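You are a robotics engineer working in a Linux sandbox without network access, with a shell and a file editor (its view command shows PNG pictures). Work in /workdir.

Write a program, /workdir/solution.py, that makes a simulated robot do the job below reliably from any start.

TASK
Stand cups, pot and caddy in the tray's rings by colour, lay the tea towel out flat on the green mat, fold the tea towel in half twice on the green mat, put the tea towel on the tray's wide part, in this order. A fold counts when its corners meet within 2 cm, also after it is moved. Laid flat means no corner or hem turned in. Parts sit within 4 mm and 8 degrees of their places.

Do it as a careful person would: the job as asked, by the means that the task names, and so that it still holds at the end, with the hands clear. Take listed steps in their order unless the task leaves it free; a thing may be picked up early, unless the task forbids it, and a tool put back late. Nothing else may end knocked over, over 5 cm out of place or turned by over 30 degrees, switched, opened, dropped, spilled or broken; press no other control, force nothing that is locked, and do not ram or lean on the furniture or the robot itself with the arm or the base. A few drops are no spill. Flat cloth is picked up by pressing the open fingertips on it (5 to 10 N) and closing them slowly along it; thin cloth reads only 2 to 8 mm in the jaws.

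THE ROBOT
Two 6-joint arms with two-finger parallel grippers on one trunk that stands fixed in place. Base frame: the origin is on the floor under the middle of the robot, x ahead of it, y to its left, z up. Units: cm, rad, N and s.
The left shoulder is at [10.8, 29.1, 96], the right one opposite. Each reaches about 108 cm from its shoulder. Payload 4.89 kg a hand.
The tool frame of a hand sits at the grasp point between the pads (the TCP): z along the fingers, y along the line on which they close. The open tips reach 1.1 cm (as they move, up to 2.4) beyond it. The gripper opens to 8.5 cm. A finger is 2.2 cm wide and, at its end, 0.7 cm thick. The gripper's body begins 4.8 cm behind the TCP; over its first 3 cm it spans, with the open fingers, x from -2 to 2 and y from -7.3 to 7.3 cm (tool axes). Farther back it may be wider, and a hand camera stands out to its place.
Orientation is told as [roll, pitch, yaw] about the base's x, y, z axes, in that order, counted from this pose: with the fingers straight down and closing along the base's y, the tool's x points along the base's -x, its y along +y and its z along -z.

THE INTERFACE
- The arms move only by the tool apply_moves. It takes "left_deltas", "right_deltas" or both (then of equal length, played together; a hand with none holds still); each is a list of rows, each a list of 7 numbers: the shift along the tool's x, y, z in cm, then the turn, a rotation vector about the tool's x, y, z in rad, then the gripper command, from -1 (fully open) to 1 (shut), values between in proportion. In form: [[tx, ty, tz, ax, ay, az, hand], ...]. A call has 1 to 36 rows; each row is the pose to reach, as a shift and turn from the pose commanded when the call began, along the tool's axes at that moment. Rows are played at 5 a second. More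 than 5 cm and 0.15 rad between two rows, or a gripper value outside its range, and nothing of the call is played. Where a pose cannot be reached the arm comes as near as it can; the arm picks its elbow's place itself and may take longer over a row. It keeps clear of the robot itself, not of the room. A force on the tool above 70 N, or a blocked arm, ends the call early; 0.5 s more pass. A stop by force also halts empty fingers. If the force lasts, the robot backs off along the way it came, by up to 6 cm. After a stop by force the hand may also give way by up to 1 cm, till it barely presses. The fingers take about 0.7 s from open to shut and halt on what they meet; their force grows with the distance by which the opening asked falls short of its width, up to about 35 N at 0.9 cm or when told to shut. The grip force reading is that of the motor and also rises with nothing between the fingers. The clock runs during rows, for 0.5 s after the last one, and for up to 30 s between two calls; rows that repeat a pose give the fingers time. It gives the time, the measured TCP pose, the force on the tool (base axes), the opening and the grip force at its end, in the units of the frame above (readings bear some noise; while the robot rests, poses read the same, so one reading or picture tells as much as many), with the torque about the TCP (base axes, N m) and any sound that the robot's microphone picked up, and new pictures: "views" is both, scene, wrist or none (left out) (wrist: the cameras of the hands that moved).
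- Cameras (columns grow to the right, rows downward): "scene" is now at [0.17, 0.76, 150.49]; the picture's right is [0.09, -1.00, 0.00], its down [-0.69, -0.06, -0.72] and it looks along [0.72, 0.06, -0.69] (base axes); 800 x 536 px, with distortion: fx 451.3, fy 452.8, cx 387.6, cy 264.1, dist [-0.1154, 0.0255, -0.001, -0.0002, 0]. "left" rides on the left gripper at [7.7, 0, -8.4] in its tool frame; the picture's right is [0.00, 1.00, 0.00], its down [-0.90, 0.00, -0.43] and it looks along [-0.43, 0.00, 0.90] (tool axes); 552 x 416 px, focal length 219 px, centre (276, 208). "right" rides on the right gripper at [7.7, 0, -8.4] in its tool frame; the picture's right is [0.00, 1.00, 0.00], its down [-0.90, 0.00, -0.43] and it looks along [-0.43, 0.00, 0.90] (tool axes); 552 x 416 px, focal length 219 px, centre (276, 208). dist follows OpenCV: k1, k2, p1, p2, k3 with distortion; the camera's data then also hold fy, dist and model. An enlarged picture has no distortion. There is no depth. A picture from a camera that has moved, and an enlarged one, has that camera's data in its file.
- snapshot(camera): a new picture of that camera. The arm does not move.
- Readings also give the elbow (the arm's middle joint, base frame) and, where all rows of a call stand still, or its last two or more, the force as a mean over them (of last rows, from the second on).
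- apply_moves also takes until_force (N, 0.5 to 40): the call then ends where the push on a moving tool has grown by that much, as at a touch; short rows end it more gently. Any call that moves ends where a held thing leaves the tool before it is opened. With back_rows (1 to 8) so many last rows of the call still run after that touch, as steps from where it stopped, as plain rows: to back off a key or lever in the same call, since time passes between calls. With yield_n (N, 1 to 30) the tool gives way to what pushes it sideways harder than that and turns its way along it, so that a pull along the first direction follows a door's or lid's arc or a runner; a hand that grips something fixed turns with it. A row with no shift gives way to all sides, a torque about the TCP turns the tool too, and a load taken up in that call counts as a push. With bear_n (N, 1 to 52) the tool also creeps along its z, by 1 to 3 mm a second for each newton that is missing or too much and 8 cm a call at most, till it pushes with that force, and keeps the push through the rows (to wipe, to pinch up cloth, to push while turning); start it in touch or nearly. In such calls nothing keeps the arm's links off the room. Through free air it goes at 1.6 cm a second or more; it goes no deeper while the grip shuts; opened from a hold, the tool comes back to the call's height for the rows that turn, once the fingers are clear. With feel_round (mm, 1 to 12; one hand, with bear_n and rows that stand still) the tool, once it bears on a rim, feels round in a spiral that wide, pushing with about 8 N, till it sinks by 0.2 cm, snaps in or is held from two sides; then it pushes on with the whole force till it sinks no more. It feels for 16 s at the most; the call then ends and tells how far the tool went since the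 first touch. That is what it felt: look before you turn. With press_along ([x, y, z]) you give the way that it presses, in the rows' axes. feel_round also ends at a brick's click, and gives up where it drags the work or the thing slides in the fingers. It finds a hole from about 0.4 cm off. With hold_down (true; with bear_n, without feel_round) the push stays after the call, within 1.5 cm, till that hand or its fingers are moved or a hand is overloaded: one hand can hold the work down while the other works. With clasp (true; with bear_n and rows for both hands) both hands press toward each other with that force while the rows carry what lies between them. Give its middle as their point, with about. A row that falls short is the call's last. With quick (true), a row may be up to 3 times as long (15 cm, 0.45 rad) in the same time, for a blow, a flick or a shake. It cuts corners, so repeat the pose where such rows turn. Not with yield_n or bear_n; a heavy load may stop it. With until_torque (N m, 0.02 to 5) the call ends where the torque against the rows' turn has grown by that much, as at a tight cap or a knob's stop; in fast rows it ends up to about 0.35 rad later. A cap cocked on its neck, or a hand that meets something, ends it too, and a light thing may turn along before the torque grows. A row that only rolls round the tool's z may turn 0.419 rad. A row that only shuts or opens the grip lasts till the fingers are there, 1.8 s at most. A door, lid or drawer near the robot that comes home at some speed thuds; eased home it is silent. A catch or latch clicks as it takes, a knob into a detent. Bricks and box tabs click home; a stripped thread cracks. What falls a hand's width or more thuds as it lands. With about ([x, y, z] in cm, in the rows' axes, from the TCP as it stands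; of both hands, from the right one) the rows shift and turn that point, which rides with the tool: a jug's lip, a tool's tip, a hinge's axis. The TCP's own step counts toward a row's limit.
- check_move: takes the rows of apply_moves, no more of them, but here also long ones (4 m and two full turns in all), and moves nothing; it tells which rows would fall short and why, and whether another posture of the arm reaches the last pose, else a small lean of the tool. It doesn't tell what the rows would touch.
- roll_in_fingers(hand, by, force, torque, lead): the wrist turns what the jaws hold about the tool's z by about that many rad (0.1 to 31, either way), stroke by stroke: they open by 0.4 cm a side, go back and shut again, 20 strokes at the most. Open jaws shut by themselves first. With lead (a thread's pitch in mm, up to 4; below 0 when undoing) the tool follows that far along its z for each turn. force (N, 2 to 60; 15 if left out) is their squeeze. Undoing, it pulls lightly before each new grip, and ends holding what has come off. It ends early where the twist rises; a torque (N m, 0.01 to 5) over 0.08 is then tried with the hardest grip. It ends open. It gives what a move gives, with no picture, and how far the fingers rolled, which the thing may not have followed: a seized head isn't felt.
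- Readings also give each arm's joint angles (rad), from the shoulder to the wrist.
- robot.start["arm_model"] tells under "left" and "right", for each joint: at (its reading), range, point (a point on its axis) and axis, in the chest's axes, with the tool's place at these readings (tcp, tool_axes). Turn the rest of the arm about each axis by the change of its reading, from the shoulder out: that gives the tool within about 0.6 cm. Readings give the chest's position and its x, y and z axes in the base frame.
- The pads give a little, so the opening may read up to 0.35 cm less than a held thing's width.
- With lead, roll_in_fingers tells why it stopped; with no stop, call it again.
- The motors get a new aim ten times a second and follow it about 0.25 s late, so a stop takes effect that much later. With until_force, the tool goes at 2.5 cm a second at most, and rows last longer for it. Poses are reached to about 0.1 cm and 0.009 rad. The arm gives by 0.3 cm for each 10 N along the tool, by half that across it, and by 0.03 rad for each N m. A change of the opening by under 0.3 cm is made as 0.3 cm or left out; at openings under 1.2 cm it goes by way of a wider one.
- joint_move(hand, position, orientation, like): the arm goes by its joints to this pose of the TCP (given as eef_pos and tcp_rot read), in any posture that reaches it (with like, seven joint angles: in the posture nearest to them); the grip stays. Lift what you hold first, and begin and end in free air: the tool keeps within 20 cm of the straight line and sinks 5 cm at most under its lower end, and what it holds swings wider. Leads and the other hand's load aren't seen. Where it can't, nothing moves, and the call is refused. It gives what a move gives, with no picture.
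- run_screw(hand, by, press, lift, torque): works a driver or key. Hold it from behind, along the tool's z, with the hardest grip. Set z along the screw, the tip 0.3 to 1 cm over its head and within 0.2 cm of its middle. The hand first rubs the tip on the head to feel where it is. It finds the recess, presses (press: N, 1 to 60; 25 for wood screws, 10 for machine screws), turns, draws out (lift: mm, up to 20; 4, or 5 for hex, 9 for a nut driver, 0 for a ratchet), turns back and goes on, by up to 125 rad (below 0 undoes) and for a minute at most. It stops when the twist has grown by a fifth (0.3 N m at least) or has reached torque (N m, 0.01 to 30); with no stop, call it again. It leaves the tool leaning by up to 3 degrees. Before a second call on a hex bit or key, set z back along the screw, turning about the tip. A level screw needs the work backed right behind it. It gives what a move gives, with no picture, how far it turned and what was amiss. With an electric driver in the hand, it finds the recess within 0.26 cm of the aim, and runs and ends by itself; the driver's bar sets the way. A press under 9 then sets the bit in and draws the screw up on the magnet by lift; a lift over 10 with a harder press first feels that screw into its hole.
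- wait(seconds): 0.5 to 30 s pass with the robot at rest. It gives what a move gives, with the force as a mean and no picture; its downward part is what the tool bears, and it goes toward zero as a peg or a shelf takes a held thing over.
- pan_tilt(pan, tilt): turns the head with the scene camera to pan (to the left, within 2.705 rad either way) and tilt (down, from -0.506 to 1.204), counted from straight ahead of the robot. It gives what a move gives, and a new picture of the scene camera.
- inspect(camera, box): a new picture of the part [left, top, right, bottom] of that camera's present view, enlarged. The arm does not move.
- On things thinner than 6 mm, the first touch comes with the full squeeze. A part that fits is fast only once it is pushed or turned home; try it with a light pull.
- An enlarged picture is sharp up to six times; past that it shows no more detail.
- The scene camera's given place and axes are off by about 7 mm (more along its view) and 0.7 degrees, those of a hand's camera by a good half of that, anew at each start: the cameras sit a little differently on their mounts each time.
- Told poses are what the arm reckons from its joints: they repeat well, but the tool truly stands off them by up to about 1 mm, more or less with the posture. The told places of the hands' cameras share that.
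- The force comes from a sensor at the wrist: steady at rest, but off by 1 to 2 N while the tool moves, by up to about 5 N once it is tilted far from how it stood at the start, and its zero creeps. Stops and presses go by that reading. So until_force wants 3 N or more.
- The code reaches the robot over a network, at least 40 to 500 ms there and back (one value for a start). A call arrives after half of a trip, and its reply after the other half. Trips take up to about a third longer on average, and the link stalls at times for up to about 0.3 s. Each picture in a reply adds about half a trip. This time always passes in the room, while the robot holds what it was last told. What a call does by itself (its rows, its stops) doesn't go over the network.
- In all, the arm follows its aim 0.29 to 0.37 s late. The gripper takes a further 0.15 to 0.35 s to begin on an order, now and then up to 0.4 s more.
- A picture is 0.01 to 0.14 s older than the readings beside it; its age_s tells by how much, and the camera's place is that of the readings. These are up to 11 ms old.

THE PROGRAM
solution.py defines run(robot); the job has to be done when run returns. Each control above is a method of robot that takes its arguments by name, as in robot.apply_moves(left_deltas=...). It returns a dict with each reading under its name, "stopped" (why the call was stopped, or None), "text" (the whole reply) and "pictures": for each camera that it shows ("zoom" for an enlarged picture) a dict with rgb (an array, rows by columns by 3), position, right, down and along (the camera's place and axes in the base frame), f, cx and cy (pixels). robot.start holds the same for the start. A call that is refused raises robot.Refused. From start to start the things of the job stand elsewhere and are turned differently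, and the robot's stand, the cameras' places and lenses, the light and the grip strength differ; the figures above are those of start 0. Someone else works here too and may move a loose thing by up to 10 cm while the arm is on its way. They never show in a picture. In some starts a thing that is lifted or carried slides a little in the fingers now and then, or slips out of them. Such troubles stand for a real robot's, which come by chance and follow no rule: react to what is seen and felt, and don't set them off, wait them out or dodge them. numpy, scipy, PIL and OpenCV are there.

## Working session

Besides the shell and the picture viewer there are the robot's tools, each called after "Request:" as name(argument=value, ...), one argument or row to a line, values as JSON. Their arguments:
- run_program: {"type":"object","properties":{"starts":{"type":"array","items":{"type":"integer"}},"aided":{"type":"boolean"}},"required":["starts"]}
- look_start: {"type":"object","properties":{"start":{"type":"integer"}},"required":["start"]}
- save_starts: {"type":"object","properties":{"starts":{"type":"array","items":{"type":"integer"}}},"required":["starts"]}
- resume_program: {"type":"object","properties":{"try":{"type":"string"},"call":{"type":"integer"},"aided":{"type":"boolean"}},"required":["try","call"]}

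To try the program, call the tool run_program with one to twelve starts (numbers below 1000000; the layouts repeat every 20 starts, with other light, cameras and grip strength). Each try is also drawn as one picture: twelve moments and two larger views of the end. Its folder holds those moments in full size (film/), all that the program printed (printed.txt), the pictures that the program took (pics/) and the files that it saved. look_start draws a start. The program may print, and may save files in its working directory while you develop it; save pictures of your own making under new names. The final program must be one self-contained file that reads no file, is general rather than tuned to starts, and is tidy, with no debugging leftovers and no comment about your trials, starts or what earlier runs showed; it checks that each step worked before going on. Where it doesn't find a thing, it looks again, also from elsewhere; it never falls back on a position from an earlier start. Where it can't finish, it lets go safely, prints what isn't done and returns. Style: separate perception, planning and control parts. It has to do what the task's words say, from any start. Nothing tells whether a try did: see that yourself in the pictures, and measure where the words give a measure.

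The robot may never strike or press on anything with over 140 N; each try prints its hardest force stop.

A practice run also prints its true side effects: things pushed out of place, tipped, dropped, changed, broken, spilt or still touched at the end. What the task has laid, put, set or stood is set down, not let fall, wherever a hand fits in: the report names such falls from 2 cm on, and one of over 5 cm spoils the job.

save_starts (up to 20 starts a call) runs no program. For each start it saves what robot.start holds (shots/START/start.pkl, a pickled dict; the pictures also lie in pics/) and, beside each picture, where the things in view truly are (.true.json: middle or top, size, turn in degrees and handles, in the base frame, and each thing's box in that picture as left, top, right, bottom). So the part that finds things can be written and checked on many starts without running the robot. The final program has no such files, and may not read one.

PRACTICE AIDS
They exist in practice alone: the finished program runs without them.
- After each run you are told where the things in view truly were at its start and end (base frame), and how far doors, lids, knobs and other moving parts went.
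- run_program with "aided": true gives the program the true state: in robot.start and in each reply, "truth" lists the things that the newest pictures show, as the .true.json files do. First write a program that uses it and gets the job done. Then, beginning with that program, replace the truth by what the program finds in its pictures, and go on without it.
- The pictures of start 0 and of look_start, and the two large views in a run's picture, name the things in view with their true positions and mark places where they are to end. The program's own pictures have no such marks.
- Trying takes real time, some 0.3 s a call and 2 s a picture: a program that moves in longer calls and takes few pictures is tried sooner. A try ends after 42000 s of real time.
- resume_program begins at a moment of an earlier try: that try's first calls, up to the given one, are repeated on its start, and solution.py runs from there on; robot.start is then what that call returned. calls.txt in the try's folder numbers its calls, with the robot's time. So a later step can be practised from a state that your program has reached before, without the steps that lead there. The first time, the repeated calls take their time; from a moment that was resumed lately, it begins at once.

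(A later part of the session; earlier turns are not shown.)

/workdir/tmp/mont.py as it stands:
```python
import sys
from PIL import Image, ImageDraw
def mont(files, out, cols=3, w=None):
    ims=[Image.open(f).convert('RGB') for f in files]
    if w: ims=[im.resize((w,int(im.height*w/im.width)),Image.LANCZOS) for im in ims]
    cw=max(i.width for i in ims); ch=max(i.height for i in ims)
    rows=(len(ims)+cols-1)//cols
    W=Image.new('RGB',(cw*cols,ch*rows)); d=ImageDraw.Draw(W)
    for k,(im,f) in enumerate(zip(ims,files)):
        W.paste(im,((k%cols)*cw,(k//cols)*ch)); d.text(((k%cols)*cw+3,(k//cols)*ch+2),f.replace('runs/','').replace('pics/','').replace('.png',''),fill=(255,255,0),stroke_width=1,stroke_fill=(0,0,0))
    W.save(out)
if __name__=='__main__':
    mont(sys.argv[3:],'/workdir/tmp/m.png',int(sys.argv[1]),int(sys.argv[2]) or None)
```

```bash
cd /workdir; P=runs/036_start37/pics; python3 tmp/mont.py 2 800 $P/188_zoom.png $P/197_zoom.png $P/229_zoom.png $P/203_zoom.png; grep -n "take_hem\|SNAP\|fold_second" runs/032_start37/log.txt | cut -c1-220; grep -n "^ *1[0-9] real" runs/032_start37/log.txt | cut -c1-220; cat runs/036_start37/calls.txt | tail -56 | cut -c1-100
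```

```text
5:STAGE fold_second after call 2
26:SNAP jaws ([[49.4, -21.1, 74.5], [78.1, -22.3, 72.3], [78.7, -22.2, 72.3], [49.6, -20.9, 74.3]], 0.49, 74.5)
38:SNAP jaws ([[74.0, -22.2, 72.6], [72.8, -22.9, 72.2], [73.4, -22.8, 72.2], [73.8, -21.8, 72.8]], 0.26, 74.1)
44:   > fold_second PACKET ([[74.0, -22.2, 72.6], [72.9, -22.9, 72.2], [73.5, -22.8, 72.2], [73.8, -21.9, 72.8]], 0.26, 74.1)
46:SNAP packet ([[74.0, -22.2, 72.6], [72.9, -22.9, 72.2], [73.5, -22.8, 72.2], [73.8, -21.9, 72.8]], 0.26, 74.1)
65:SNAP swept 0.0 ([[58.4, 14.0, 72.6], [57.7, 15.2, 72.2], [57.7, 14.6, 72.2], [58.7, 14.3, 72.8]], 0.2, 75.9)
69:SNAP towed ([[93.5, 12.4, 73.3], [91.3, 13.4, 72.9], [91.0, 12.9, 72.7], [93.7, 12.7, 73.4]], 0.2, 77.8)
72:SNAP swept 8.0 ([[89.4, 11.1, 73.8], [86.9, 11.5, 72.9], [86.8, 11.1, 72.7], [89.4, 11.3, 73.9]], 0.25, 75.4)
80:SNAP end ([[89.3, 11.1, 73.9], [86.9, 11.5, 72.9], [86.7, 11.1, 72.7], [89.3, 11.3, 73.9]], 0.25, 75.3)
15: 10 real   57 t 370.3 n16 l [50.73, -2.58, 87.14] [ 0.28 -0.21 -1.63] F[-0.3, 1.3, 0.2] w8.46 g0.1 r [50.78, -19.73, 87.18] [-0.28  0.22  1.51] F[-0.1, 0.3, -0.2] w8.46 g0.1 
16: 11 real   60 t 374.1 n14 l [53.06, -2.61, 69.53] [ 1.28 -0.07 -1.78] F[-0.4, 2.1, 6.5] w8.46 g0.2 r [53.28, -19.42, 69.11] [-1.32  0.05  1.36] F[-2.5, -0.9, -0.2] w8.46 g0.0  left hand out of reach, approached as far
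17: 12 real   75 t 379.1 n20 l [53.03, -2.51, 74.93] [ 1.33 -0.05 -1.78] F[0.5, 2.5, 6.3] w8.46 g0.1 r [53.02, -19.62, 74.87] [-1.33  0.05  1.35] F[-2.3, -0.8, -1.2] w8.46 g0.0 
18: 13 real   84 t 381.3 n13 l [50.67, -2.26, 74.01] [ 1.27 -0.07 -1.78] F[0.2, 1.1, 6.4] w3.35 g0.1 r [51.01, -19.31, 74.24] [-1.28  0.07  1.36] F[-1.8, -1.1, -0.5] w3.39 g0.2  right hand out of reach, approached as far
19: 14 real   92 t 383.6 n9 l [50.67, -2.33, 74.08] [ 1.27 -0.07 -1.78] F[0.2, 1.2, 5.2] w3.39 g0.1 r [50.91, -19.32, 74.22] [-1.27  0.07  1.36] F[-2.1, -0.5, -0.5] w3.43 g0.0  right hand out of reach, approached as far 
20: 15 real   96 t 384.8 n8 l [50.66, -2.23, 74.12] [ 1.27 -0.07 -1.78] F[0.2, 1.1, 5.3] w3.39 g0.0 r [50.91, -19.32, 74.22] [-1.27  0.07  1.36] F[-2.1, -0.6, -0.6] w3.43 g0.1  right hand out of reach, approached as far 
21: 16 real  103 t 386.8 n7 l [50.35, -2.32, 73.9] [ 1.26 -0.06 -1.79] F[0.8, 2.1, 5.9] w2.61 g0.1 r [50.86, -19.32, 74.17] [-1.27  0.07  1.36] F[-1.9, -0.6, -0.6] w2.54 g0.1  right hand out of reach, approached as far a
22: 17 real  109 t 388.7 n6 l [50.05, -2.26, 73.73] [ 1.25 -0.07 -1.78] F[0.9, 1.4, 5.3] w1.68 g0.1 r [50.77, -19.3, 74.09] [-1.27  0.07  1.36] F[-1.9, -0.6, -0.5] w1.72 g0.1  right hand out of reach, approached as far a
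23: 18 real  117 t 390.6 n5 l [49.74, -2.27, 73.51] [ 1.24 -0.07 -1.78] F[-0.1, 1.9, 5.5] w0.82 g0.0 r [50.77, -19.3, 74.1] [-1.27  0.07  1.36] F[-1.9, -0.5, -0.7] w0.9 g0.2  right hand out of reach, approached as far as
24: 19 real  126 t 392.5 n4 l [49.66, -2.25, 73.45] [ 1.23 -0.08 -1.78] F[0.5, 1.7, 6.2] w0.23 g15.6 r [50.63, -19.33, 74.08] [-1.27  0.07  1.36] F[-2.1, -0.7, -0.6] w0.27 g24.7  right hand out of reach, approached as fa
135 340.9 s apply_moves
136 344.1 s apply_moves
137 344.4 s inspect
138 345.8 s apply_moves
139 346.1 s inspect
140 350.6 s apply_moves
141 352.8 s apply_moves
142 358.0 s apply_moves
143 359.6 s apply_moves
144 361.4 s apply_moves
145 365.2 s apply_moves
146 365.6 s inspect
147 370.2 s apply_moves
148 373.8 s apply_moves
149 378.7 s apply_moves
150 383.0 s apply_moves
151 383.3 s inspect
152 385.9 s apply_moves
153 387.9 s apply_moves
154 391.6 s apply_moves
155 391.9 s inspect
156 392.4 s inspect
157 396.3 s apply_moves
158 399.3 s apply_moves
159 399.8 s inspect
160 405.0 s apply_moves
161 407.2 s apply_moves
162 411.0 s apply_moves
163 411.3 s inspect
164 411.9 s inspect
165 415.2 s apply_moves
166 415.6 s inspect
167 421.3 s apply_moves
168 423.4 s apply_moves
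169 429.4 s apply_moves
170 431.0 s apply_moves
171 432.9 s apply_moves
172 436.1 s apply_moves
173 436.4 s inspect
174 439.6 s apply_moves
175 444.4 s apply_moves
176 445.6 s apply_moves
177 449.2 s apply_moves
178 453.8 s apply_moves
179 457.4 s apply_moves
180 457.8 s inspect
181 460.1 s apply_moves
182 460.5 s inspect
183 463.3 s apply_moves
184 463.6 s inspect
185 466.3 s apply_moves
186 466.7 s inspect
187 473.5 s apply_moves
188 473.8 s inspect
189 476.1 s apply_moves
190 476.4 s inspect
```

View /workdir/tmp/m.png

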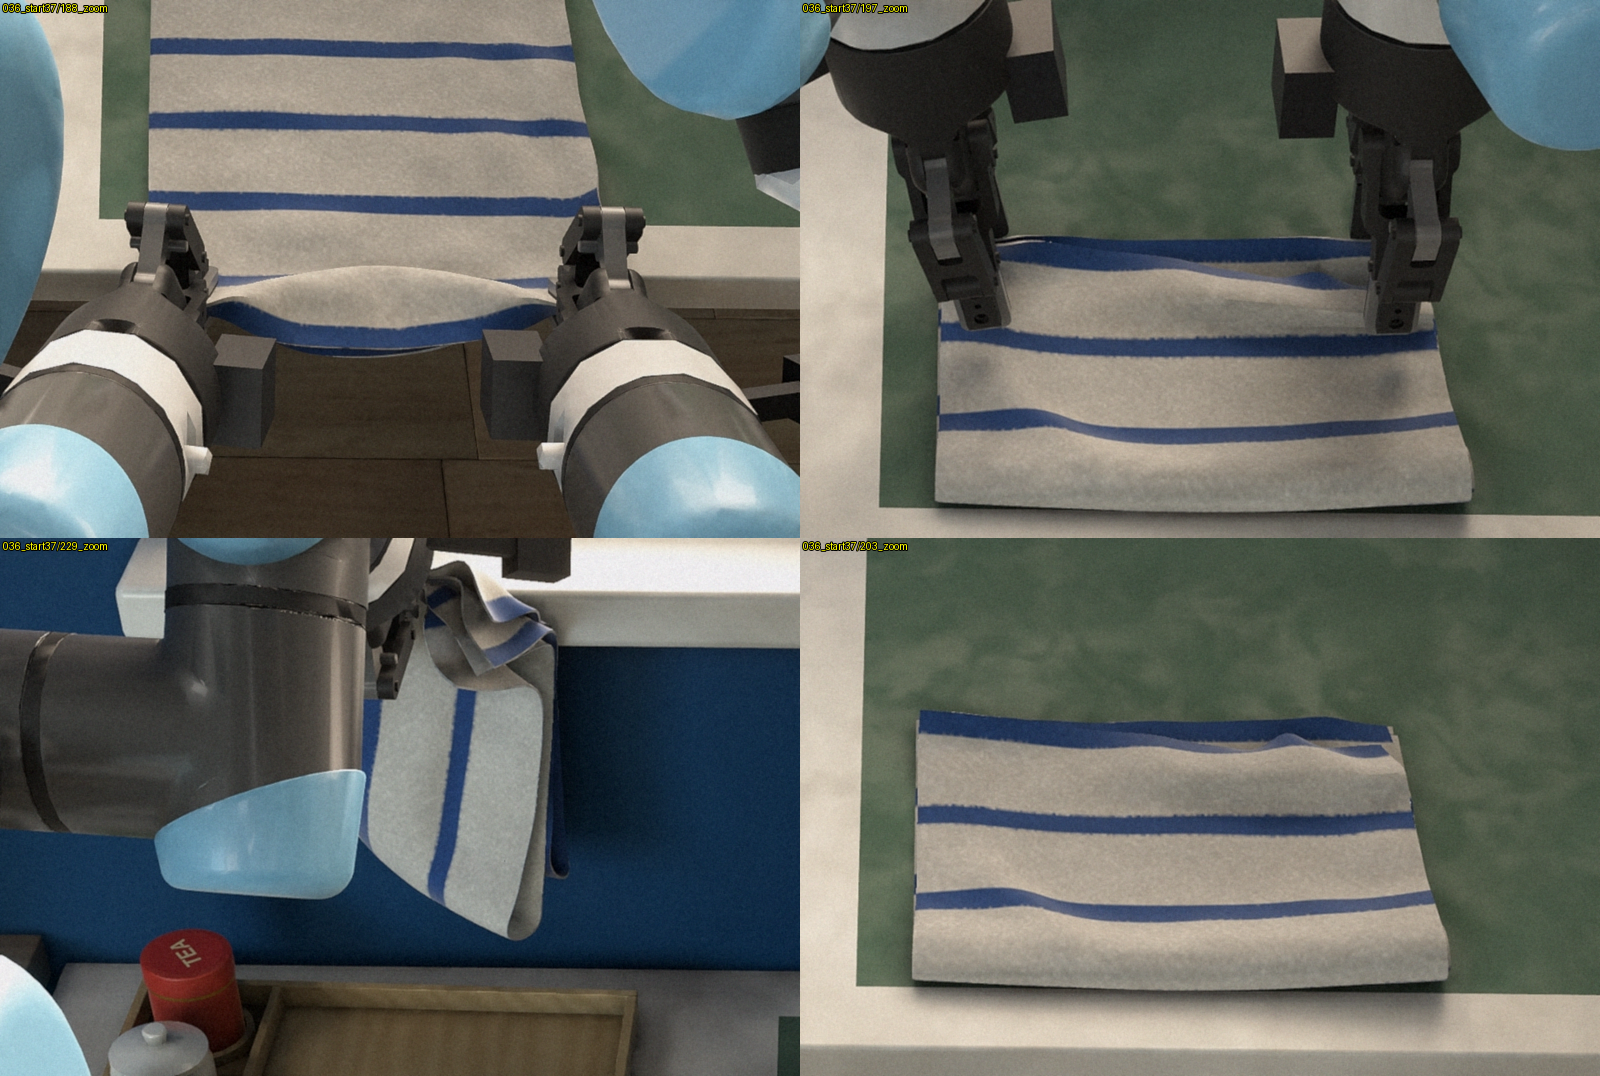

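```bash
cd /workdir; cat exp/dev.py; cat build.sh; cat tmp/sub.py; cat src/74_towel.py
```

```text
# ---------------- development wrapper (not part of the final program) ----------------
import time as _time, pickle as _pickle, traceback as _tb, builtins as _b, os as _os
np.set_printoptions(precision=2, suppress=True, linewidth=200)
_LOG = open('log.txt', 'a'); _b.print('WALL', _time.strftime('%H:%M:%S'), file=_LOG); _T0 = _time.time(); TRUTH = {}; CAP = [6500]
START = int(_os.getcwd().split('start')[-1].split('_')[0]) if 'start' in _os.getcwd() else -1
def log(*a): _b.print(*a, file=_LOG, flush=True)
def print(*a): log('PRINT', *a); _b.print(*a)
class _Spy:
    def __init__(s, robot):
        s.r = robot; s.start = robot.start; s.Refused = robot.Refused; s.n = 0; s.pics = 0; s.note(robot.start)
    def note(s, reply):
        t = reply.get('truth')
        if t:
            TRUTH['all'] = t
            for x in t: TRUTH[x['name']] = x
    def __getattr__(s, name):
        def call(**kw):
            if _time.time() - _T0 > CAP[0]: raise RuntimeError('dev time cap')
            s.n += 1; r = getattr(s.r, name)(**kw); s.note(r)
            if name in ('snapshot', 'inspect'):
                s.pics += 1; t = TRUTH.get('tea towel', {})
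                log(f"{s.n:3d} pic {kw['camera']}", 'towel', t.get('own_corners'), t.get('lies_open'), t.get('top_z'))
            else:
                hs = [h for h in HANDS if h + '_deltas' in kw]
                n = len(kw[hs[0] + '_deltas']) if hs else 0
                log(f"{s.n:3d} real {_time.time()-_T0:4.0f} t {r['time']:5.1f} n{n}", *[f"{h[0]} {r[h+'_eef_pos']} {np.array(r[h+'_tcp_rot'])} F{r[h+'_ft_force']} w{r[h+'_width']} g{r[h+'_gripper_force']}" for h in hs],
                    (r['stopped'] or '')[:70], *[x[:150] for x in r['text'].split('\n') if 'reach' in x or 'short' in x or 'sound' in x])
            return r
        return call
def _traced(name, show):
    f = globals().get(name)
    if f is None: return
    def g(*a, **k):
        r = f(*a, **k)
        try: log('   >', name, show(r, *a))
        except Exception as e: log('   >', name, 'show failed', e)
        return r
    globals()[name] = g
_NM = {'cup': 'small tea cup', 'pot': 'sugar pot', 'caddy': 'tea caddy'}
def _err(t):
    c = [x for x in TRUTH.get('all', []) if x['name'] == _NM[t.kind.name]]
    if not c: return ''
    x = min(c, key=lambda x: distance(x['centre'][:2], t.foot[:2]))
    return f"err {t.foot - np.r_[x['centre'][:2], x['foot_top_z'][0]]} tilt {x['tilt']}"
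def _terr(t):
    x = TRUTH.get('tea tray')
    return x and f"err {t.centre - x['centre'][:2]} {math.degrees(wrap(t.yaw - math.radians(x['yaw']))):.1f}"
_depth = [0]
_traced('touch_table', lambda r, *a: r)
_traced('calibrate_mount', lambda r, *a: (r[0], r[1].centre, round(r[2], 2)))
_traced('survey_tea_set', lambda r, *a: [(t.kind.name, t.foot, round(t.score, 2), _err(t)) for t in r.things])
_traced('refine_tray', lambda r, *a: (r[0].centre, round(r[1], 2), _terr(r[0])))
_traced('plan_carry', lambda r, *a: r)
_rt = refine_thing
def refine_thing(views, *a, **k):
    r = _rt(views, *a, **k)
    if len(views) == 1: log('   > refine_thing', r.kind.name, r.foot, 'from', a[0].foot, round(r.score, 2), _err(r))
    return r
_P = lambda ps: ps and {h: p and (p.spot, 'yaw', round(p.pose.yaw, 2), 'lean', p.pose.lean, 'op', p.opening) for h, p in ps.items()}
_traced('plan_spread', lambda r, *a: (_P(r[0]), r[1]))
_traced('plan_lift', lambda r, *a: r and _P({r[0]: r[1]}))
_traced('plan_fetch', lambda r, *a: _P({a[1]: r}))
_traced('plan_crease', lambda r, *a: _P(r))
_traced('plan_slide', lambda r, *a: {h: [p.position[:2] for p in v] for h, v in r.items()})
_traced('pull_taut', lambda r, *a: r)
_traced('sight_far_hem', lambda r, *a: (a[2], round(a[3], 2), round(r, 2), tc().tolist() if TRUTH else ''))
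_traced('take_hem', lambda r, *a: (r, [a[0].opening(h) for h in a[1]]))
_traced('table_edge_x', lambda r, *a: r)
_traced('lay_flat', lambda r, *a: 'FLAT ' + _tz())
_traced('fold_first', lambda r, *a: 'HALF ' + _tz())
_traced('fold_second', lambda r, *a: 'PACKET ' + _tz())
_traced('look_at_wide_part', lambda r, *a: 'TRAY ' + _tz())
_traced('plan_squaring', lambda r, *a: {h: [p.position[:2] for p in v] for h, v in r.items()})
_N = [0]
def _tz(): t = TRUTH.get('tea towel'); return str((t['own_corners'], t['lies_open'], t['top_z'])) if t else ''
def tc(): return np.array(TRUTH['tea towel']['own_corners'])[:, :2]
def _spread():
    if 'tea towel' not in TRUTH: return ''
    c = tc()
    return f"SPREAD {np.round([distance(c[i], c[j]) for i, j in ((0, 1), (2, 3), (0, 3), (1, 2), (0, 2), (1, 3))], 1)}"
def draw_towel(tw, k=1):
    im = np.clip(tw.top.rgb * tw.top.seen[..., None], 0, 255).astype(np.uint8).copy(); tips = tw.tips() if len(tw.outline) else []
    P = lambda p: tuple(int(round(v)) for v in ((p - tw.top.low) / tw.CELL)[::-1])
    for t in tips:
        c = (255, 0, 0) if t.likeness > .6 else (255, 160, 0)
        cv2.line(im, P(t.place), P(t.place + 3 * t.along), c, 1)
    if 'tea towel' in TRUTH:
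        for c in tc(): cv2.circle(im, P(c), 2, (255, 0, 255), 1)
    im = np.ascontiguousarray(im[::-1, ::-1]); H, W = im.shape[:2]
    for t in tips:
        x, y = P(t.place - 2 * unit(t.along + t.across)); cv2.putText(im, f"{t.likeness:.2f}".replace('0.', '.'), (W - x - 14, H - y + 4), 0, 0.4, (255, 255, 255))
    _N[0] += 1; cv2.putText(im, f"{START}/{_N[0]}", (4, 14), 0, 0.5, (255, 255, 0)); cv2.imwrite(f'top{_N[0]:02d}.png', im[:, :, ::-1])
    r = tw.quadrangle if len(tw.outline) and tw.area > 200 else None
    return f"top{_N[0]} area {tw.area:.0f} " + (f"{r.point(0, 0)} d{r.depths} b{r.breadths} skew {r.skew:.1f} dir {math.degrees(angle_of(r.point(0, 1) - r.point(0, -1))):.0f} mf {r.misfit(tw.outline):.1f} lack {np.round([c.lack for c in tw.corners], 1)} " if r else '') + _spread()
_traced('look_at_mat', lambda r, *a: draw_towel(r))
_traced('look_at_wide_part', lambda r, *a: draw_towel(r))
def _staged(name):
    f = globals().get(name)
    if f is None: return
    def g(*a, **k):
        log('STAGE', name, 'after call', a[0].robot.n)
        if name == 'fold_onto_tray': _keep(a[0], a[1], tea_set=_pack(a[2]))
        return f(*a, **k)
    globals()[name] = g
for _n in 'fold_onto_tray fetch_towel spread_out slide_into_place open_further fold_first fold_second put_on_tray grip_open_end hang_over_edge smooth_corners bring_far_corners_near make_neat free_hands seat_tea_set withdraw'.split(): _staged(_n)
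def _pack(ts): return dict(tray=ts.tray.__dict__, kinds=[k.name for k in ts.kinds], things=[(t.kind.name, t.foot) for t in ts.things], spots=ts.towel_spots)
def _unpack(d):
    K = {k.name: k for k in KINDS}
    return TeaSet(Tray(**d['tray']), [K[n] for n in d['kinds']], [Thing(K[n], f) for n, f in d['things']], d['spots'])
def _keep(rig, table, **more):
    _pickle.dump(dict(start={k: v for k, v in rig.robot.start.items() if k in ('arm_model', 'chest position', 'pictures')}, mounts=rig.mounts, whites=rig.whites, z=table.z, mat=table.mat.__dict__, **more), open('state.pkl', 'wb'))
def _restore(robot, folder):
    st = _pickle.load(open(f'/workdir/runs/{folder}/state.pkl', 'rb'))
    robot.start = dict(robot.start, **st['start']); rig = Rig(robot); rig.mounts, rig.whites = st['mounts'], st['whites']
    rig.asked = {h: (0.0 if rig.opening(h) < 1.5 else rig.opening(h)) for h in HANDS}
    return rig, Table(st['z'], Rectangle(**st['mat']), st['mat']['centre'][0] - 29.0), st
#EXTRA#
_run = run
def run(robot):
    try: _run(_Spy(robot))
    except BaseException:
        log(_tb.format_exc()); _b.print('DEV-EXC', _tb.format_exc().splitlines()[-1]); raise SystemExit(1)
    log('END real', round(_time.time() - _T0))
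#!/bin/bash
# ./build.sh -> final solution.py ; ./build.sh dev [extra.py] -> with logging wrapper
cd /workdir
cat src/*.py > solution.py
if [ "$1" = dev ]; then
  sed '/^#EXTRA#/,$d' exp/dev.py >> solution.py
  shift; for f in "$@"; do cat "$f" >> solution.py; done
  sed '1,/^#EXTRA#/d' exp/dev.py >> solution.py
fi
python3 -m py_compile solution.py && wc -l solution.py; rm -rf __pycache__
def sub(p, *pairs):
    s=open(p).read()
    for a,b in pairs:
        assert s.count(a)==1, (p,a,s.count(a))
        s=s.replace(a,b)
    open(p,'w').write(s)
def cut(p, first, nxt, new=''):
    s=open(p).read(); i=s.index(first); j=s.index(nxt,i) if nxt else len(s)
    open(p,'w').write(s[:i]+new+s[j:])


# ======================================================================================
# The job: bringing the towel onto the mat and spreading it
# ======================================================================================

def flat_middle(table):
    """Where the spread towel's middle is meant to be: on the mat's near part, in easy reach."""
    return np.array([table.near_x + 4.0 + TOWEL_WIDTH / 2, table.mat.centre[1]])


def look_at_mat(rig, table):
    """The towel as the right hand's camera sees it from above the mat."""
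    middle = flat_middle(table) + 1.5 * AHEAD
    rig.move({"left": [Pose([table.near_x + 5.0, table.left_y + 22.0, table.z + 24.0], -0.6)],
              "right": [rig.arms["right"].viewpoint(at_height(middle, table.z), 52.0)]})
    frame = Rectangle(middle + 2.0 * AHEAD, LEFTWARD, table.mat.length + 4, 48.0)
    view = rig.look("right", at_height(frame.corners(), table.z))
    return TowelView(view, table.mat, table.z, is_green)


def draw_out(rig, table, hand, pinch):
    """Lifts the pinched towel till it hangs freely and draws it out across the mat."""
    other = HANDS[1 - HANDS.index(hand)]
    hang = math.hypot(TOWEL_LENGTH, TOWEL_WIDTH) - 3.0
    travel = hang + (7.0 if hand == "left" else 0.0)  # the table is free only on the tray's side
    last = np.array([table.near_x + 7.0, table.mat.centre[1] - SIDE[hand] * 20.5])
    turned = turn_between(pinch.ridge, TRAIL[hand])
    rig.rise([other], table.z + 20, BRISK)
    rig.park([other])
    carry_cloth(rig, {hand: [
        pinch.at(pinch.spot, table.z + 12), pinch.at(pinch.spot, table.z + hang + 1, turned / 2),
        *(pinch.at(last + (travel - gone) * TRAIL[hand], table.z + height, turned)
          for gone, height in laying_track(hang - 1.0, travel, 1.6))]}, 4.0)
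    release_cloth(rig, [hand], table.clear_z)


def fetch_towel(rig, table, tea_set, misses):
    """Brings the towel onto the mat from wherever the head sees its stripes."""
    rig.park(HANDS)
    view = rig.look("scene")
    seen = {"left": stripe_spots(view, *table.tray_side, table.z + 2.0),
            "right": stripe_spots(view, *table.other_side, table.z + 2.0)}
    hand = "right" if len(seen["right"]) > 2 * len(seen["left"]) + 10 else "left"
    middle = seen[hand].mean(axis=0) if len(seen[hand]) > 3 else np.mean(table.tray_side, axis=0)
    for standoff in (46.0, 30.0):
        rig.go(hand, rig.arms[hand].viewpoint(at_height(middle, table.z), standoff, 0.0, -0.2))
        spots = stripe_spots(rig.look(hand), middle - 30, middle + 30, table.z + 1.0, 0.25)
        if len(spots) < 40:
            raise Trouble("the towel was not found")
        middle = spots[SIDE[hand] * (spots[:, 1] - np.median(spots[:, 1])) >= 0].mean(axis=0)
    pinch = plan_fetch(rig.arms, hand, spots, tea_set.obstacles_for(None), misses)
    if pinch is None:
        raise Trouble("the fingers cannot get at the towel")
    misses.places.append(pinch.spot)
    take_cloth(rig, {hand: pinch}, table.clear_z)
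    draw_out(rig, table, hand, pinch)


def spread_out(rig, table, pinches, way):
    """Lifts the towel with both hands, pulls it taut and lays it out.

    Returns the way it went, or None if it turned out to be held by its diagonal. Then it is laid
    toward the robot, with its tips drawn in so that they stay on the mat.
    """
    take_cloth(rig, pinches, table.clear_z)
    hold, hang, travel, middle = Hold(pinches), TOWEL_WIDTH - 3.4, 38.0, flat_middle(table)
    hold.span -= 1.5
    carry_cloth(rig, hold.paths(hold.lifting(middle, math.pi / 2, table.z, hang + 2.8)), 4.0)
    hold.span = pull_taut(rig, math.hypot(TOWEL_LENGTH, TOWEL_WIDTH), 0.3) - 0.5
    by_diagonal = hold.span > TOWEL_LENGTH
    way = -AHEAD if by_diagonal else way
    stations = [(middle + (gone - travel + 16.0) * way, table.z + height, math.pi / 2)
                for gone, height in laying_track(hang, travel, 2.0, 16.0)]
    carry_cloth(rig, hold.paths(stations[:1]), STEADY)
    carry_cloth(rig, hold.paths(stations[1:]), STEADY)
    if by_diagonal:
        hold.span = TOWEL_LENGTH - 1.0
        carry_cloth(rig, hold.paths(stations[-1:]), GENTLE)
    release_cloth(rig, HANDS, table.clear_z)
    return None if by_diagonal else way


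def open_further(rig, table, towel, misses, ways):
    """Takes the towel on the mat by two tips if two are far enough apart, else by one.

    Returns the way in which both hands laid it out by a hem, if they did. `ways` lists that for
    the lifts so far; what has been tried several times over makes way for something else.
    """
    repeated = [way for way in ways[-2:] if way is not None]
    pinches, way = plan_spread(rig.arms, towel, table.z, misses, sum(repeated, np.zeros(2)) / 3)
    if pinches and (towel.is_open or len(ways) % 6):
        misses.places += [pinch.spot for pinch in pinches.values()]
        return spread_out(rig, table, pinches, way)
    lift = plan_lift(rig.arms, towel, table.z, misses)
    if lift is None:
        raise Trouble("no tip of the towel is within reach")
    hand, pinch = lift
    misses.places.append(pinch.spot)
    take_cloth(rig, {hand: pinch}, table.clear_z)
    draw_out(rig, table, hand, pinch)
    return None


def free_hands(rig, table):
    """After a mishap: lets go of the towel, laying it down first if a hand has it in the air."""
    aloft = [hand for hand in HANDS if holds_cloth(rig, hand) and rig.tip(hand)[2] > table.z + 4][:1]
    release_cloth(rig, [hand for hand in HANDS if hand not in aloft and (
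        holds_cloth(rig, hand) or rig.tip(hand)[2] < table.z + 6)], table.clear_z)
    for hand in aloft:
        over_table = np.maximum(rig.tip(hand)[:2], (table.near_x + 8.0, -math.inf))
        pinch = Pinch(rig.arms[hand], over_table, TRAIL[hand], 0.0, rig.pose(hand))
        try:
            draw_out(rig, table, hand, pinch)
        except Trouble:
            release_cloth(rig, [hand], table.clear_z)
```

```bash
cd /workdir; cat src/30_towel.py src/75_flat.py; cat tmp/dry.py; cat tmp/kin2.py
```

```text
# ======================================================================================
# Perception: the towel
# ======================================================================================

TOWEL_LENGTH, TOWEL_WIDTH = 43.3, 29.4
TOWEL_AREA = TOWEL_LENGTH * TOWEL_WIDTH
STRIPE_PITCH, STRIPE_WIDTH = 4.92, 1.03


def thin_blue(rgb, seen, cell):
    """Which cells of a top view are blue and too narrow for anything but a stripe."""
    blue = is_blue(rgb) & seen
    return blue & ~opened(blue, 2.0 / cell)


def stripe_spots(view, low, high, z, spacing=2.0):
    """Places at height z in a region where the towel's blue stripes are seen."""
    top = TopView(view, low, high, z, 0.25)
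    stripes = thin_blue(top.rgb, top.seen, top.cell)
    spots = top.grid[stripes & heaviest_patch(closed(stripes, 12), stripes)]
    return spacing * np.unique(np.rint(spots / spacing), axis=0)


def stripes_end(spots, outward):
    """Where the stripes of a heap end on one side, and the way that they run there."""
    near_end = spots[spots @ outward > (spots @ outward).max() - 5.0]
    gaps = (near_end[:, None] - near_end).reshape(-1, 2)
    gaps = gaps[np.linalg.norm(gaps, axis=1) < 3.0]
    way = np.linalg.eigh(gaps.T @ gaps + 0.1 * len(gaps) * np.outer(outward, outward))[1][:, 1]
    way = way * np.sign(way @ outward)
    last = near_end[near_end @ way > (near_end @ way).max() - 3.0] @ left_of(way)
    return (near_end @ way).max() * way + (last.min() + last.max()) / 2 * left_of(way), way


@dataclass(eq=False)
class Tip:
    """A point of the towel's outline that juts out, with the directions of its two edges.

    likeness (0 to 1) tells how much it looks like one of the towel's own corners; then
    `along` follows the long hem.
    """
    place: np.ndarray
    along: np.ndarray
    across: np.ndarray
    likeness: float


@dataclass
class Corner:
    """Where a corner of the spread towel belongs, and how far inward of that the cloth begins."""
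    place: np.ndarray
    inward: np.ndarray
    lack: float

    @property
    def is_turned_in(self):
        return self.lack > 0.85


class TowelView:
    """The towel's outline and stripes, as one view shows them on a plain, level ground."""

    CELL = 0.15

    def __init__(self, view, ground, z, has_ground_colour):
        corners = ground.corners(2.0)
        self.top = top = TopView(view, corners.min(axis=0), corners.max(axis=0), z + 0.15, self.CELL)
        rgb = cv2.GaussianBlur(top.rgb, (0, 0), 0.8)
        within = (ground.margin(top.grid) > 0.35) & top.seen
        self.stripes = thin_blue(rgb, within, self.CELL)
        self.bare = has_ground_colour(rgb) & within
        if self.bare.any():
            tints = np.stack(chroma(rgb), axis=-1)
            usual = np.median(tints[self.bare], axis=0)
            self.bare &= tints @ usual > usual @ usual / 2
        cloth = heaviest_patch(opened(within & ~self.bare, 2), self.stripes)
        self.outline = self.trace_outline(cloth) if (cloth & self.stripes).any() else np.zeros((0, 2))
        cloth = np.zeros(cloth.shape, np.uint8)
        if len(self.outline):
            self.outline = self.sharpened(self.outline, view, z + 0.15)
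            cv2.fillPoly(cloth, [np.int32(np.rint((self.outline - top.low) / self.CELL))[:, ::-1]], 1)
        self.area = cloth.sum() * self.CELL ** 2
        self.is_open = self.area > 0.75 * TOWEL_AREA
        self.depth = (ndimage.distance_transform_edt(cloth)
                      - ndimage.distance_transform_edt(1 - cloth)) * self.CELL

    def trace_outline(self, cloth, step=0.2):
        """Evenly spaced points round the cloth, counterclockwise."""
        contours = cv2.findContours(np.uint8(cloth), cv2.RETR_EXTERNAL, cv2.CHAIN_APPROX_NONE)[0]
        points = self.top.place(max(contours, key=len)[::-1, 0, ::-1])
        points = ndimage.gaussian_filter1d(points, 1.0, axis=0, mode="wrap")
        if cv2.contourArea(np.float32(points), oriented=True) < 0:
            points = points[::-1]
        travelled = np.r_[0, np.cumsum(np.linalg.norm(np.diff(points, axis=0), axis=1))]
        stations = np.arange(0, travelled[-1], step)
        return np.stack([np.interp(stations, travelled, axis) for axis in points.T], axis=1)

    @staticmethod
    def sharpened(outline, view, z):
        """The outline, moved sideways to where the picture changes most steeply."""
        tangents = ndimage.gaussian_filter1d(outline, 2.0, axis=0, order=1, mode="wrap")
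        normals = tangents[:, ::-1] * (1, -1) / (np.linalg.norm(tangents, axis=1)[:, None] + 1e-9)
        offsets = np.arange(-0.9, 0.61, 0.05)
        colours = view.sample(view.rgb, at_height(
            outline[:, None] + offsets[:, None] * normals[:, None], z))[0]
        steepness = np.linalg.norm(ndimage.gaussian_filter1d(colours, 1.5, axis=1, order=1), axis=2)
        shifts = offsets[np.argmax(steepness * (np.abs(offsets + 0.1) < 0.45), axis=1)]
        return outline + ndimage.median_filter(shifts, 7, mode="wrap")[:, None] * normals

    def quadrangle(self):
        return Quadrangle.fitting(self.outline)

    def corners(self):
        """The quadrangle's corners, each with how much of it is missing from the outline."""
        corners = []
        for place, following in self.quadrangle.sides:
            ways = np.array([rotated(unit(following - place), angle)
                             for angle in np.linspace(0.35, 1.22, 30)])
            lacks = ((self.outline - place) @ ways.T).min(axis=0)
            corners.append(Corner(place, ways[np.argmax(lacks)], lacks.max()))
        return corners

    def is_spread(self, leeway):
        """Whether the towel shows its full size, with at most small corners turned in."""
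        if self.area < 0.95 * TOWEL_AREA:
            return False
        outline = self.quadrangle
        lack = max(TOWEL_WIDTH - outline.depths.min(), TOWEL_LENGTH - outline.breadths.min(),
                   outline.misfit(self.outline))
        return lack < leeway and max(corner.lack for corner in self.corners) < 3.6

    def is_folded_to(self, length, width, leeway):
        """Whether the outline is that of layers which lie on each other and have this size."""
        if self.area < 0.85 * length * width:
            return False
        outline = self.quadrangle
        shorter, longer = sorted((outline.depths, outline.breadths), key=sum)
        return max(*(longer - length), *(shorter - width), outline.misfit(self.outline)) < leeway

    def stripe_normals(self):
        """The direction across each stripe as a complex number of twice its angle; else zero."""
        dx, dy = np.gradient(ndimage.gaussian_filter(np.float32(self.stripes), 2.0))
        doubled = ndimage.gaussian_filter((dx + 1j * dy) ** 2, 4.0)
        return self.stripes * doubled / (np.abs(doubled) + 1e-9)

    def striped_share(self, start, end):
        """The share of a line beside which stripes run along it, as they do by an open long hem."""
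        across = left_of(unit(end - start))
        normals = self.top.lookup(self.stripe_normals, np.linspace(start, end, 24)[2:-2, None]
                                  + np.arange(-5.5, 5.6, 0.3)[:, None] * across)
        return ((normals / complex(*across) ** 2).real > 0.8).any(axis=1).mean()

    def tips(self):
        """The outline's jutting points."""
        ahead, behind = (np.roll(self.outline, shift, axis=0) - self.outline for shift in (-10, 10))
        angles = (np.arctan2(*behind.T[::-1]) - np.arctan2(*ahead.T[::-1])) % (2 * math.pi)
        sharpest = (angles == ndimage.minimum_filter1d(angles, 15, mode="wrap")) & (angles < 2.35)
        return [self.tip_at(index) for index in np.flatnonzero(sharpest)]

    def tip_at(self, index):
        """The tip at a point of the outline, read as the kind of corner that it resembles most."""
        sides = [self.outline.take(index + way * np.arange(3, 19), axis=0, mode="wrap")
                 for way in (1, -1)]
        lines = [(side.mean(axis=0), unit(side[8:].mean(axis=0) - side[:8].mean(axis=0)))
                 for side in sides]
        (a, first), (b, second) = lines
        crossing = a + first * np.linalg.lstsq(np.c_[first, -second], b - a, rcond=None)[0][0]
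        place = crossing if distance(crossing, self.outline[index]) < 0.8 else self.outline[index]
        bend = max(np.abs((side - middle) @ left_of(way)).max()
                   for side, (middle, way) in zip(sides, lines))
        squareness = math.exp(-(first @ second / 0.45) ** 2 - (bend / 0.5) ** 2)
        squareness *= self.top.lookup(self.bare, place - 0.7 * unit(first + second))
        return max((Tip(place, along, across, squareness * self.match(place, along, across, blue_hem))
                    for along, across in ((first, second), (second, first))
                    for blue_hem in (True, False)), key=lambda tip: tip.likeness)

    def match(self, corner, along, across, blue_hem):
        """How well (0 to 1) the stripes next to a point are those at a corner of the towel."""
        def blue_at(depths):
            runs = np.linspace(0.6, 3.6, 11)[:, None, None]
            return self.top.lookup(self.stripes, corner + runs * along + depths[:, None] * across)

        white_width = TOWEL_WIDTH % STRIPE_PITCH - STRIPE_WIDTH
        stripe = (0.0 if blue_hem else white_width) + STRIPE_WIDTH * np.array([0.15, 0.5, 0.85])
        gap = (STRIPE_WIDTH if blue_hem else 0.0) + np.linspace(0.5, white_width - 0.7, 6)
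        return float(blue_at(stripe).any(axis=1).mean() * (1 - blue_at(gap).mean()) ** 4)


# ======================================================================================
# The job: laying the towel flat. Each step takes a look at it and returns a new one.
# ======================================================================================

def lies_spread(towel, table):
    """Whether the towel shows its full size and lies across the mat, within easy reach."""
    return (towel.is_spread(1.0) and abs(towel.quadrangle.bearing - math.pi / 2) < 0.35
            and towel.quadrangle.point(0, 0)[0] < flat_middle(table)[0] + 6.0)


def slide_into_place(rig, table, towel, way):
    goal = flat_middle(table) + TOWEL_WIDTH / 2 * way
    slide_cloth(rig, plan_slide(rig.arms, towel, way, goal[0], table.z), PINCH_OPENING, table.clear_z)
    return look_at_mat(rig, table)


def roll_out_hems(rig, table, towel, first_way):
    """Slides a nearly open towel to and fro until no long hem is turned under."""
    for way, least_share in ((first_way, 0.7), (-first_way, 0.87), (first_way, 0.87)):
        if lies_spread(towel, table) or towel.area < least_share * TOWEL_AREA:
            break
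        towel = slide_into_place(rig, table, towel, way)
    return towel


def hang_over_edge(rig, table, towel, middle_y):
    strokes = plan_overhang(rig.arms, towel.quadrangle, table.edge_x, middle_y, table.z + 0.15)
    slide_cloth(rig, strokes, WIDE_OPENING, table.clear_z)
    return look_at_mat(rig, table)


def smooth_corners(rig, table, towel):
    """Lays down corners that stand up, which hardly shows from above, or that lie on top."""
    for pair in ((3, 0), (2, 1)):
        corners = {hand: towel.corners[index] for hand, index in zip(HANDS, pair)}
        scoop_cloth(rig, {hand: plan_scoop(rig.arms[hand], corner,
                                           table.z + (0.1 if corner.is_turned_in else 0.4))
                          for hand, corner in corners.items()}, table.clear_z)
    return look_at_mat(rig, table)


def strip_near_corners(rig, table, towel):
    """Lets the near corners hang over the table's edge and draws them back over it, which
    turns them out."""
    if not any(towel.corners[index].is_turned_in for index in (0, 3)):
        return towel
    towel = hang_over_edge(rig, table, towel, table.mat.centre[1])
    return slide_into_place(rig, table, towel, AHEAD)


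def bring_far_corners_near(rig, table, towel):
    """Turns the towel round on the mat if a far corner is turned in."""
    if not any(towel.corners[index].is_turned_in for index in (1, 2)):
        return towel
    for goal in (flat_middle(table) + 4.5 * AHEAD, flat_middle(table)):
        if towel.is_open:
            strokes = plan_quarter_turn(rig.arms, towel.quadrangle, goal, table.z)
            slide_cloth(rig, strokes, PINCH_OPENING, table.clear_z)
            towel = look_at_mat(rig, table)
    return towel


def square_up(rig, table, towel):
    for _ in range(4):
        if lies_spread(towel, table) and towel.quadrangle.skew > 0.6:
            strokes = plan_squaring(rig.arms, towel.quadrangle, table.z)
            slide_cloth(rig, strokes, PINCH_OPENING, table.clear_z, 0.25)
            towel = look_at_mat(rig, table)
    return towel


def has_corners_out(towel):
    return not any(corner.is_turned_in for corner in towel.corners)


def make_neat(rig, table, towel):
    """Turns a spread towel's corners out, squares it and smooths it."""
    for cure in (strip_near_corners, smooth_corners, bring_far_corners_near, strip_near_corners,
                 smooth_corners, strip_near_corners):
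        if lies_spread(towel, table) and not has_corners_out(towel):
            towel = roll_out_hems(rig, table, cure(rig, table, towel), -AHEAD)
    for step in (square_up, smooth_corners):
        if lies_spread(towel, table) and has_corners_out(towel):
            towel = step(rig, table, towel)
    return towel


def lay_flat(rig, table, tea_set):
    """Works on the towel until a fresh look shows it flat and square; returns its outline."""
    misses, ways, just_laid = Misses(), [None], True
    for _ in range(40):
        try:
            towel = look_at_mat(rig, table)
            if just_laid:
                just_laid = False
                if ways[-1] is not None:
                    towel = roll_out_hems(rig, table, towel, -ways[-1])
                towel = make_neat(rig, table, towel)
            if lies_spread(towel, table) and has_corners_out(towel):
                return towel.quadrangle
            if towel.area < 120:
                fetch_towel(rig, table, tea_set, misses)
                ways = [None]
            else:
                ways.append(open_further(rig, table, towel, misses, ways))
            misses, just_laid = Misses(), True
        except Trouble as trouble:
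            print(f"Looking again: {trouble}.")
            free_hands(rig, table)
    raise Trouble("the towel could not be laid flat")
exec(open('/workdir/tmp/load.py').read())
Pose.from_readings=classmethod(lambda c,p,r,y: c.from_axes(p,Rotation.from_euler('xyz',r).as_matrix()@TOOL_DOWN,y))
class Ref(Exception): pass
class Fake:
    Refused=Ref
    def __init__(s,start):
        s.start=start; s.r=dict(start); s.t=0; s.n=0; s.arms={h:Arm(start,h) for h in HANDS}
        s.p={h:Pose.from_readings(start[h+'_eef_pos'],start[h+'_tcp_rot'],0) for h in HANDS}; s.maxlean=0; s.gap=99; s.unreach=0; s.low=99; s.room=99
    def apply_moves(s,**kw):
        s.n+=1; tr={}
        for h in HANDS:
            rows=kw.get(h+'_deltas')
            if rows is None: continue
            assert 1<=len(rows)<=36, len(rows)
            b=s.p[h]; last=b; tr[h]=[]
            if kw.get('until_force')==3.0: rows=rows[:max(1,len(rows)//3)]
            for r in rows:
                pos=b.position+b.axes@r[:3]; ax=b.axes@turn(r[3:6]); assert -1<=r[6]<=1
                assert distance(pos,last.position)<5.0, ('step',distance(pos,last.position))
                assert Rotation.from_matrix(last.axes.T@ax).magnitude()<0.15, 'turn'
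                last=Pose.from_readings(pos,Rotation.from_matrix(ax@TOOL_DOWN).as_euler('xyz'),last.yaw); tr[h].append(last)
                s.maxlean=max(s.maxlean,np.linalg.norm(last.lean)); s.unreach+=not s.arms[h].reaches(last,0.5)
                if not s.arms[h].reaches(last,0.5) and len(sys.argv)>1: print('unreach',h,last.position,last.yaw,last.lean,[f.name for f in traceback.extract_stack()[1:-3]])
                c,rad=hand_shape((1-r[6])/2*8.5); P=last.place_of(c); s.low=min(s.low,np.maximum(np.maximum(P[:,2]-72,69.9-P[:,2])-rad,table.edge_x-P[:,0]-rad).min()); s.room=min(s.room,OB.room_to_posts(OB.posts,P,rad))
            s.p[h]=last; n=len(rows)
            s.r[h+'_eef_pos']=list(last.position); s.r[h+'_tcp_rot']=list(Rotation.from_matrix(last.axes@TOOL_DOWN).as_euler('xyz'))
            s.r[h+'_width']=max(0.45,(1-rows[-1][6])/2*8.5); s.r[h+'_joint angles']=[0]*6+[last.yaw/s.arms[h].turns_yaw[6]]
        c,rad=hand_shape(3.0)
        for i in range(n):
            a,b=[(tr[h][i] if h in tr else s.p[h]).place_of(c) for h in HANDS]
            s.gap=min(s.gap,(np.linalg.norm(a[:,None]-b,axis=2)-rad[:,None]-rad).min())
        s.t+=n*0.2+0.8; s.r['stopped']='force' if kw.get('until_force')==3.0 else None; return dict(s.r)
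    def report(s,tag):
        o=f"{tag}: t{s.t:.0f} lean{s.maxlean:.2f} gap{s.gap:.0f} low{s.low:.1f} room{s.room:.1f}"+(f" UNREACH{s.unreach}" if s.unreach else ''); s.t=0;s.maxlean=0;s.gap=99;s.unreach=0;s.low=99;s.room=99; return o
class FV:
    rgb=None; flip=False
    def __init__(s,rect,ground=(60,130,70)): s.rect=rect; s.g=np.float32(ground)
    def sample(s,im,pts):
        m=s.rect.margin(pts); v=((pts[...,:2]-s.rect.centre)@(s.rect.along if s.flip else left_of(s.rect.along))+14.7)%STRIPE_PITCH<STRIPE_WIDTH
        c=np.where(v[...,None],np.float32([50,80,170]),np.float32([220,220,220])); a=np.clip(m/0.2+.5,0,1)[...,None]
        return np.float32(a*c+(1-a)*s.g), np.ones(m.shape,bool)
NOW=[None]
_lam=look_at_mat
Rig.look=lambda self,cam,fr=None: FV(NOW[0])
sight_tray=lambda *a: None
import traceback
for L in (map(int,sys.argv[1:]) if len(sys.argv)>1 else range(20)):
    st=pickle.load(open(f'/workdir/shots/{L}/start.pkl','rb')); T={t['name']:t for f in glob.glob(f'/workdir/shots/{L}/pics/*scene*.true.json') for t in json.load(open(f))['things']}
    mat=[t for n,t in T.items() if 'mat' in n][0]; tr=T['tea tray']
    table=Table(72.0,Rectangle(np.array(mat['top'][:2]),LEFTWARD,54,52),mat['top'][0]-29); tray=Tray(np.array(tr['centre'][:2]),math.radians(tr['yaw']),72.0)
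    ts=TeaSet(tray,[CUP,CUP,POT,CADDY],[],np.zeros((0,2))); ts.things=[Thing(k,tray.seat(i)) for i,k in enumerate(ts.kinds)]
    OB=ts.obstacles_for(None); f=Fake(st); rig=Rig(f); out=[]
    try:
        rig.park(HANDS); f.report('')
        tw=T['tea towel']; spot=np.array(tw['own_corners'])[:,:2]; spot=spot[np.argmax(spot[:,1])]
        p,_=plan_pinch(rig.arms['left'],spot,-LEFTWARD,72,3.5,TRAIL['left']); take_cloth(rig,{'left':p},table.clear_z); draw_out(rig,table,'left',p); out.append(f.report('fetch'))
        NOW[0]=Rectangle(np.array([table.near_x+15,table.mat.centre[1]]),unit([.35,1]),48,12)
        w=open_further(rig,table,look_at_mat(rig,table),Misses(),[]); out.append(f.report(f'spread{w}'))
        NOW[0]=Rectangle(flat_middle(table),LEFTWARD,43.5,29); tv=look_at_mat(rig,table); ts_=[t for t in tv.tips() if t.place[0]>flat_middle(table)[0]]; tv.tips=lambda: ts_
        w=open_further(rig,table,tv,Misses(),[]); out.append(f.report(f'spread{w}'))
        out=[]; cy=table.mat.centre[1]; FV.flip=False
        def lk(x,y,al,a,b): NOW[0]=Rectangle(np.array([x,y]),al,a,b); r=look_at_mat(rig,table); return r
        tv=lk(table.near_x+14.5,cy,LEFTWARD,43.5,25); slide_into_place(rig,table,tv,AHEAD); f.report('slide')
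        tv=lk(table.near_x+23.5,cy,LEFTWARD,43.3,29.4); assert lies_spread(tv,table) and has_corners_out(tv); flat=tv.quadrangle; f.report('')
        smooth_corners(rig,table,tv); f.report('sm')
        hang_over_edge(rig,table,tv,cy); f.report('strip')
        for g in (4.5,0): slide_cloth(rig,plan_quarter_turn(rig.arms,flat,flat_middle(table)+g*AHEAD,72),3.5,table.clear_z); look_at_mat(rig,table)
        f.report('turn')
        for sg in (1,-1): slide_cloth(rig,plan_squaring(rig.arms,Quadrangle(flat.corners+sg*np.array([[0,0],[0,1],[0,1],[0,0]])),72),3.5,table.clear_z,.25)
        f.report('sq')
        NOW[0]=Rectangle(np.array([table.near_x+17.5,cy-5]),AHEAD,29.4,21.75); FV.flip=True
        half=fold_first(rig,table,flat); out.append(f.report('f1'))
        ym=min(table.left_y-12.8,0); NOW[0]=Rectangle(np.array([table.edge_x-5.7+14.7,ym]),AHEAD,29.4,21.75)
        def sight_far_hem(rig,table,hand,x): NOW[0]=Rectangle(np.array([x-7.3,ym]),LEFTWARD,21.75,14.6); FV.flip=False; return x
        pk=fold_second(rig,table,half); out.append(f.report('f2'))
        _ppo=plan_packet_overhang
        def plan_packet_overhang(arm,middle,*a):
            NOW[0]=Rectangle(np.array([table.edge_x-5.4+10.83,middle[1]]),AHEAD,21.65,14.7); return _ppo(arm,middle,*a)
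        _lw=look_at_wide_part
        class OKv: is_folded_to=lambda *a: True
        look_at_wide_part=lambda *a: OKv()
        g,la,_=plan_packet_lay(rig.arms['left'],tray); out.append(f'sw{g.swing:.2f} st{la[1][0]-tray.wide_part.centre@g.way:.0f}')
        put_on_tray(rig,table,ts,pk); out.append(f.report('put')); look_at_wide_part=_lw; plan_packet_overhang=_ppo
        look_at_wide_part(rig,tray); free_hands(rig,table); withdraw(rig); f.report('end')
    except Exception as e:
        out.append(repr(e)+' '+' '.join(f.name for f in traceback.extract_tb(e.__traceback__)))
    print(L,table.mat.centre,*out,sep=' | ')
exec(open('/workdir/tmp/load.py').read())
Rot=Rotation
exec(open('/workdir/exp/kin.py').read().split('def leaning')[0])
st=pickle.load(open('/workdir/shots/0/start.pkl','rb'))
AM={h:ArmModel(st['arm_model'][h],np.array(st['chest position']),st['chest axes']) for h in HANDS}
for m in AM.values(): m.true_range=m.range.copy(); m.range=m.range.copy(); m.range[3,0]=-3
ARMS={h:Arm(st,h) for h in HANDS}
def follow(h,poses):
    m=AM[h]; q=m.at.copy(); cur=Pose(m.tcp); out=[]
    for p in poses:
        for s in np.linspace(0,1,6)[1:]:
            pp=cur.toward(p,s); q2=m.inverse(pp.position,pp.axes,q)
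            if q2 is None: return out+[None]
            q=q2
        cur=p; out.append(q)
    return out
def seg_d(a0,a1,b0,b1):
    A=np.linspace(a0,a1,9); B=np.linspace(b0,b1,9); return np.linalg.norm(A[:,None]-B,axis=2).min()
def parts(h,q):
    tcp,R,P,A=AM[h].forward(q)
    w1=P[4]; ax=A[3]; w2=tcp-24.2*R[:,2]
    inn=unit(P[4]-P[3])
    return dict(w1=(w1,w1),w2=(w2,w2),hand=(w2,tcp-8*R[:,2]),link=(w1,w2),w1cap=(w1,w1+4*unit(np.dot(P[4]-P[3],ax)*ax)))
def gaps(ql,qr):
    L,R=parts('left',ql),parts('right',qr)
    return {k:round(seg_d(*L[k],*R[k]),1) for k in L}
```

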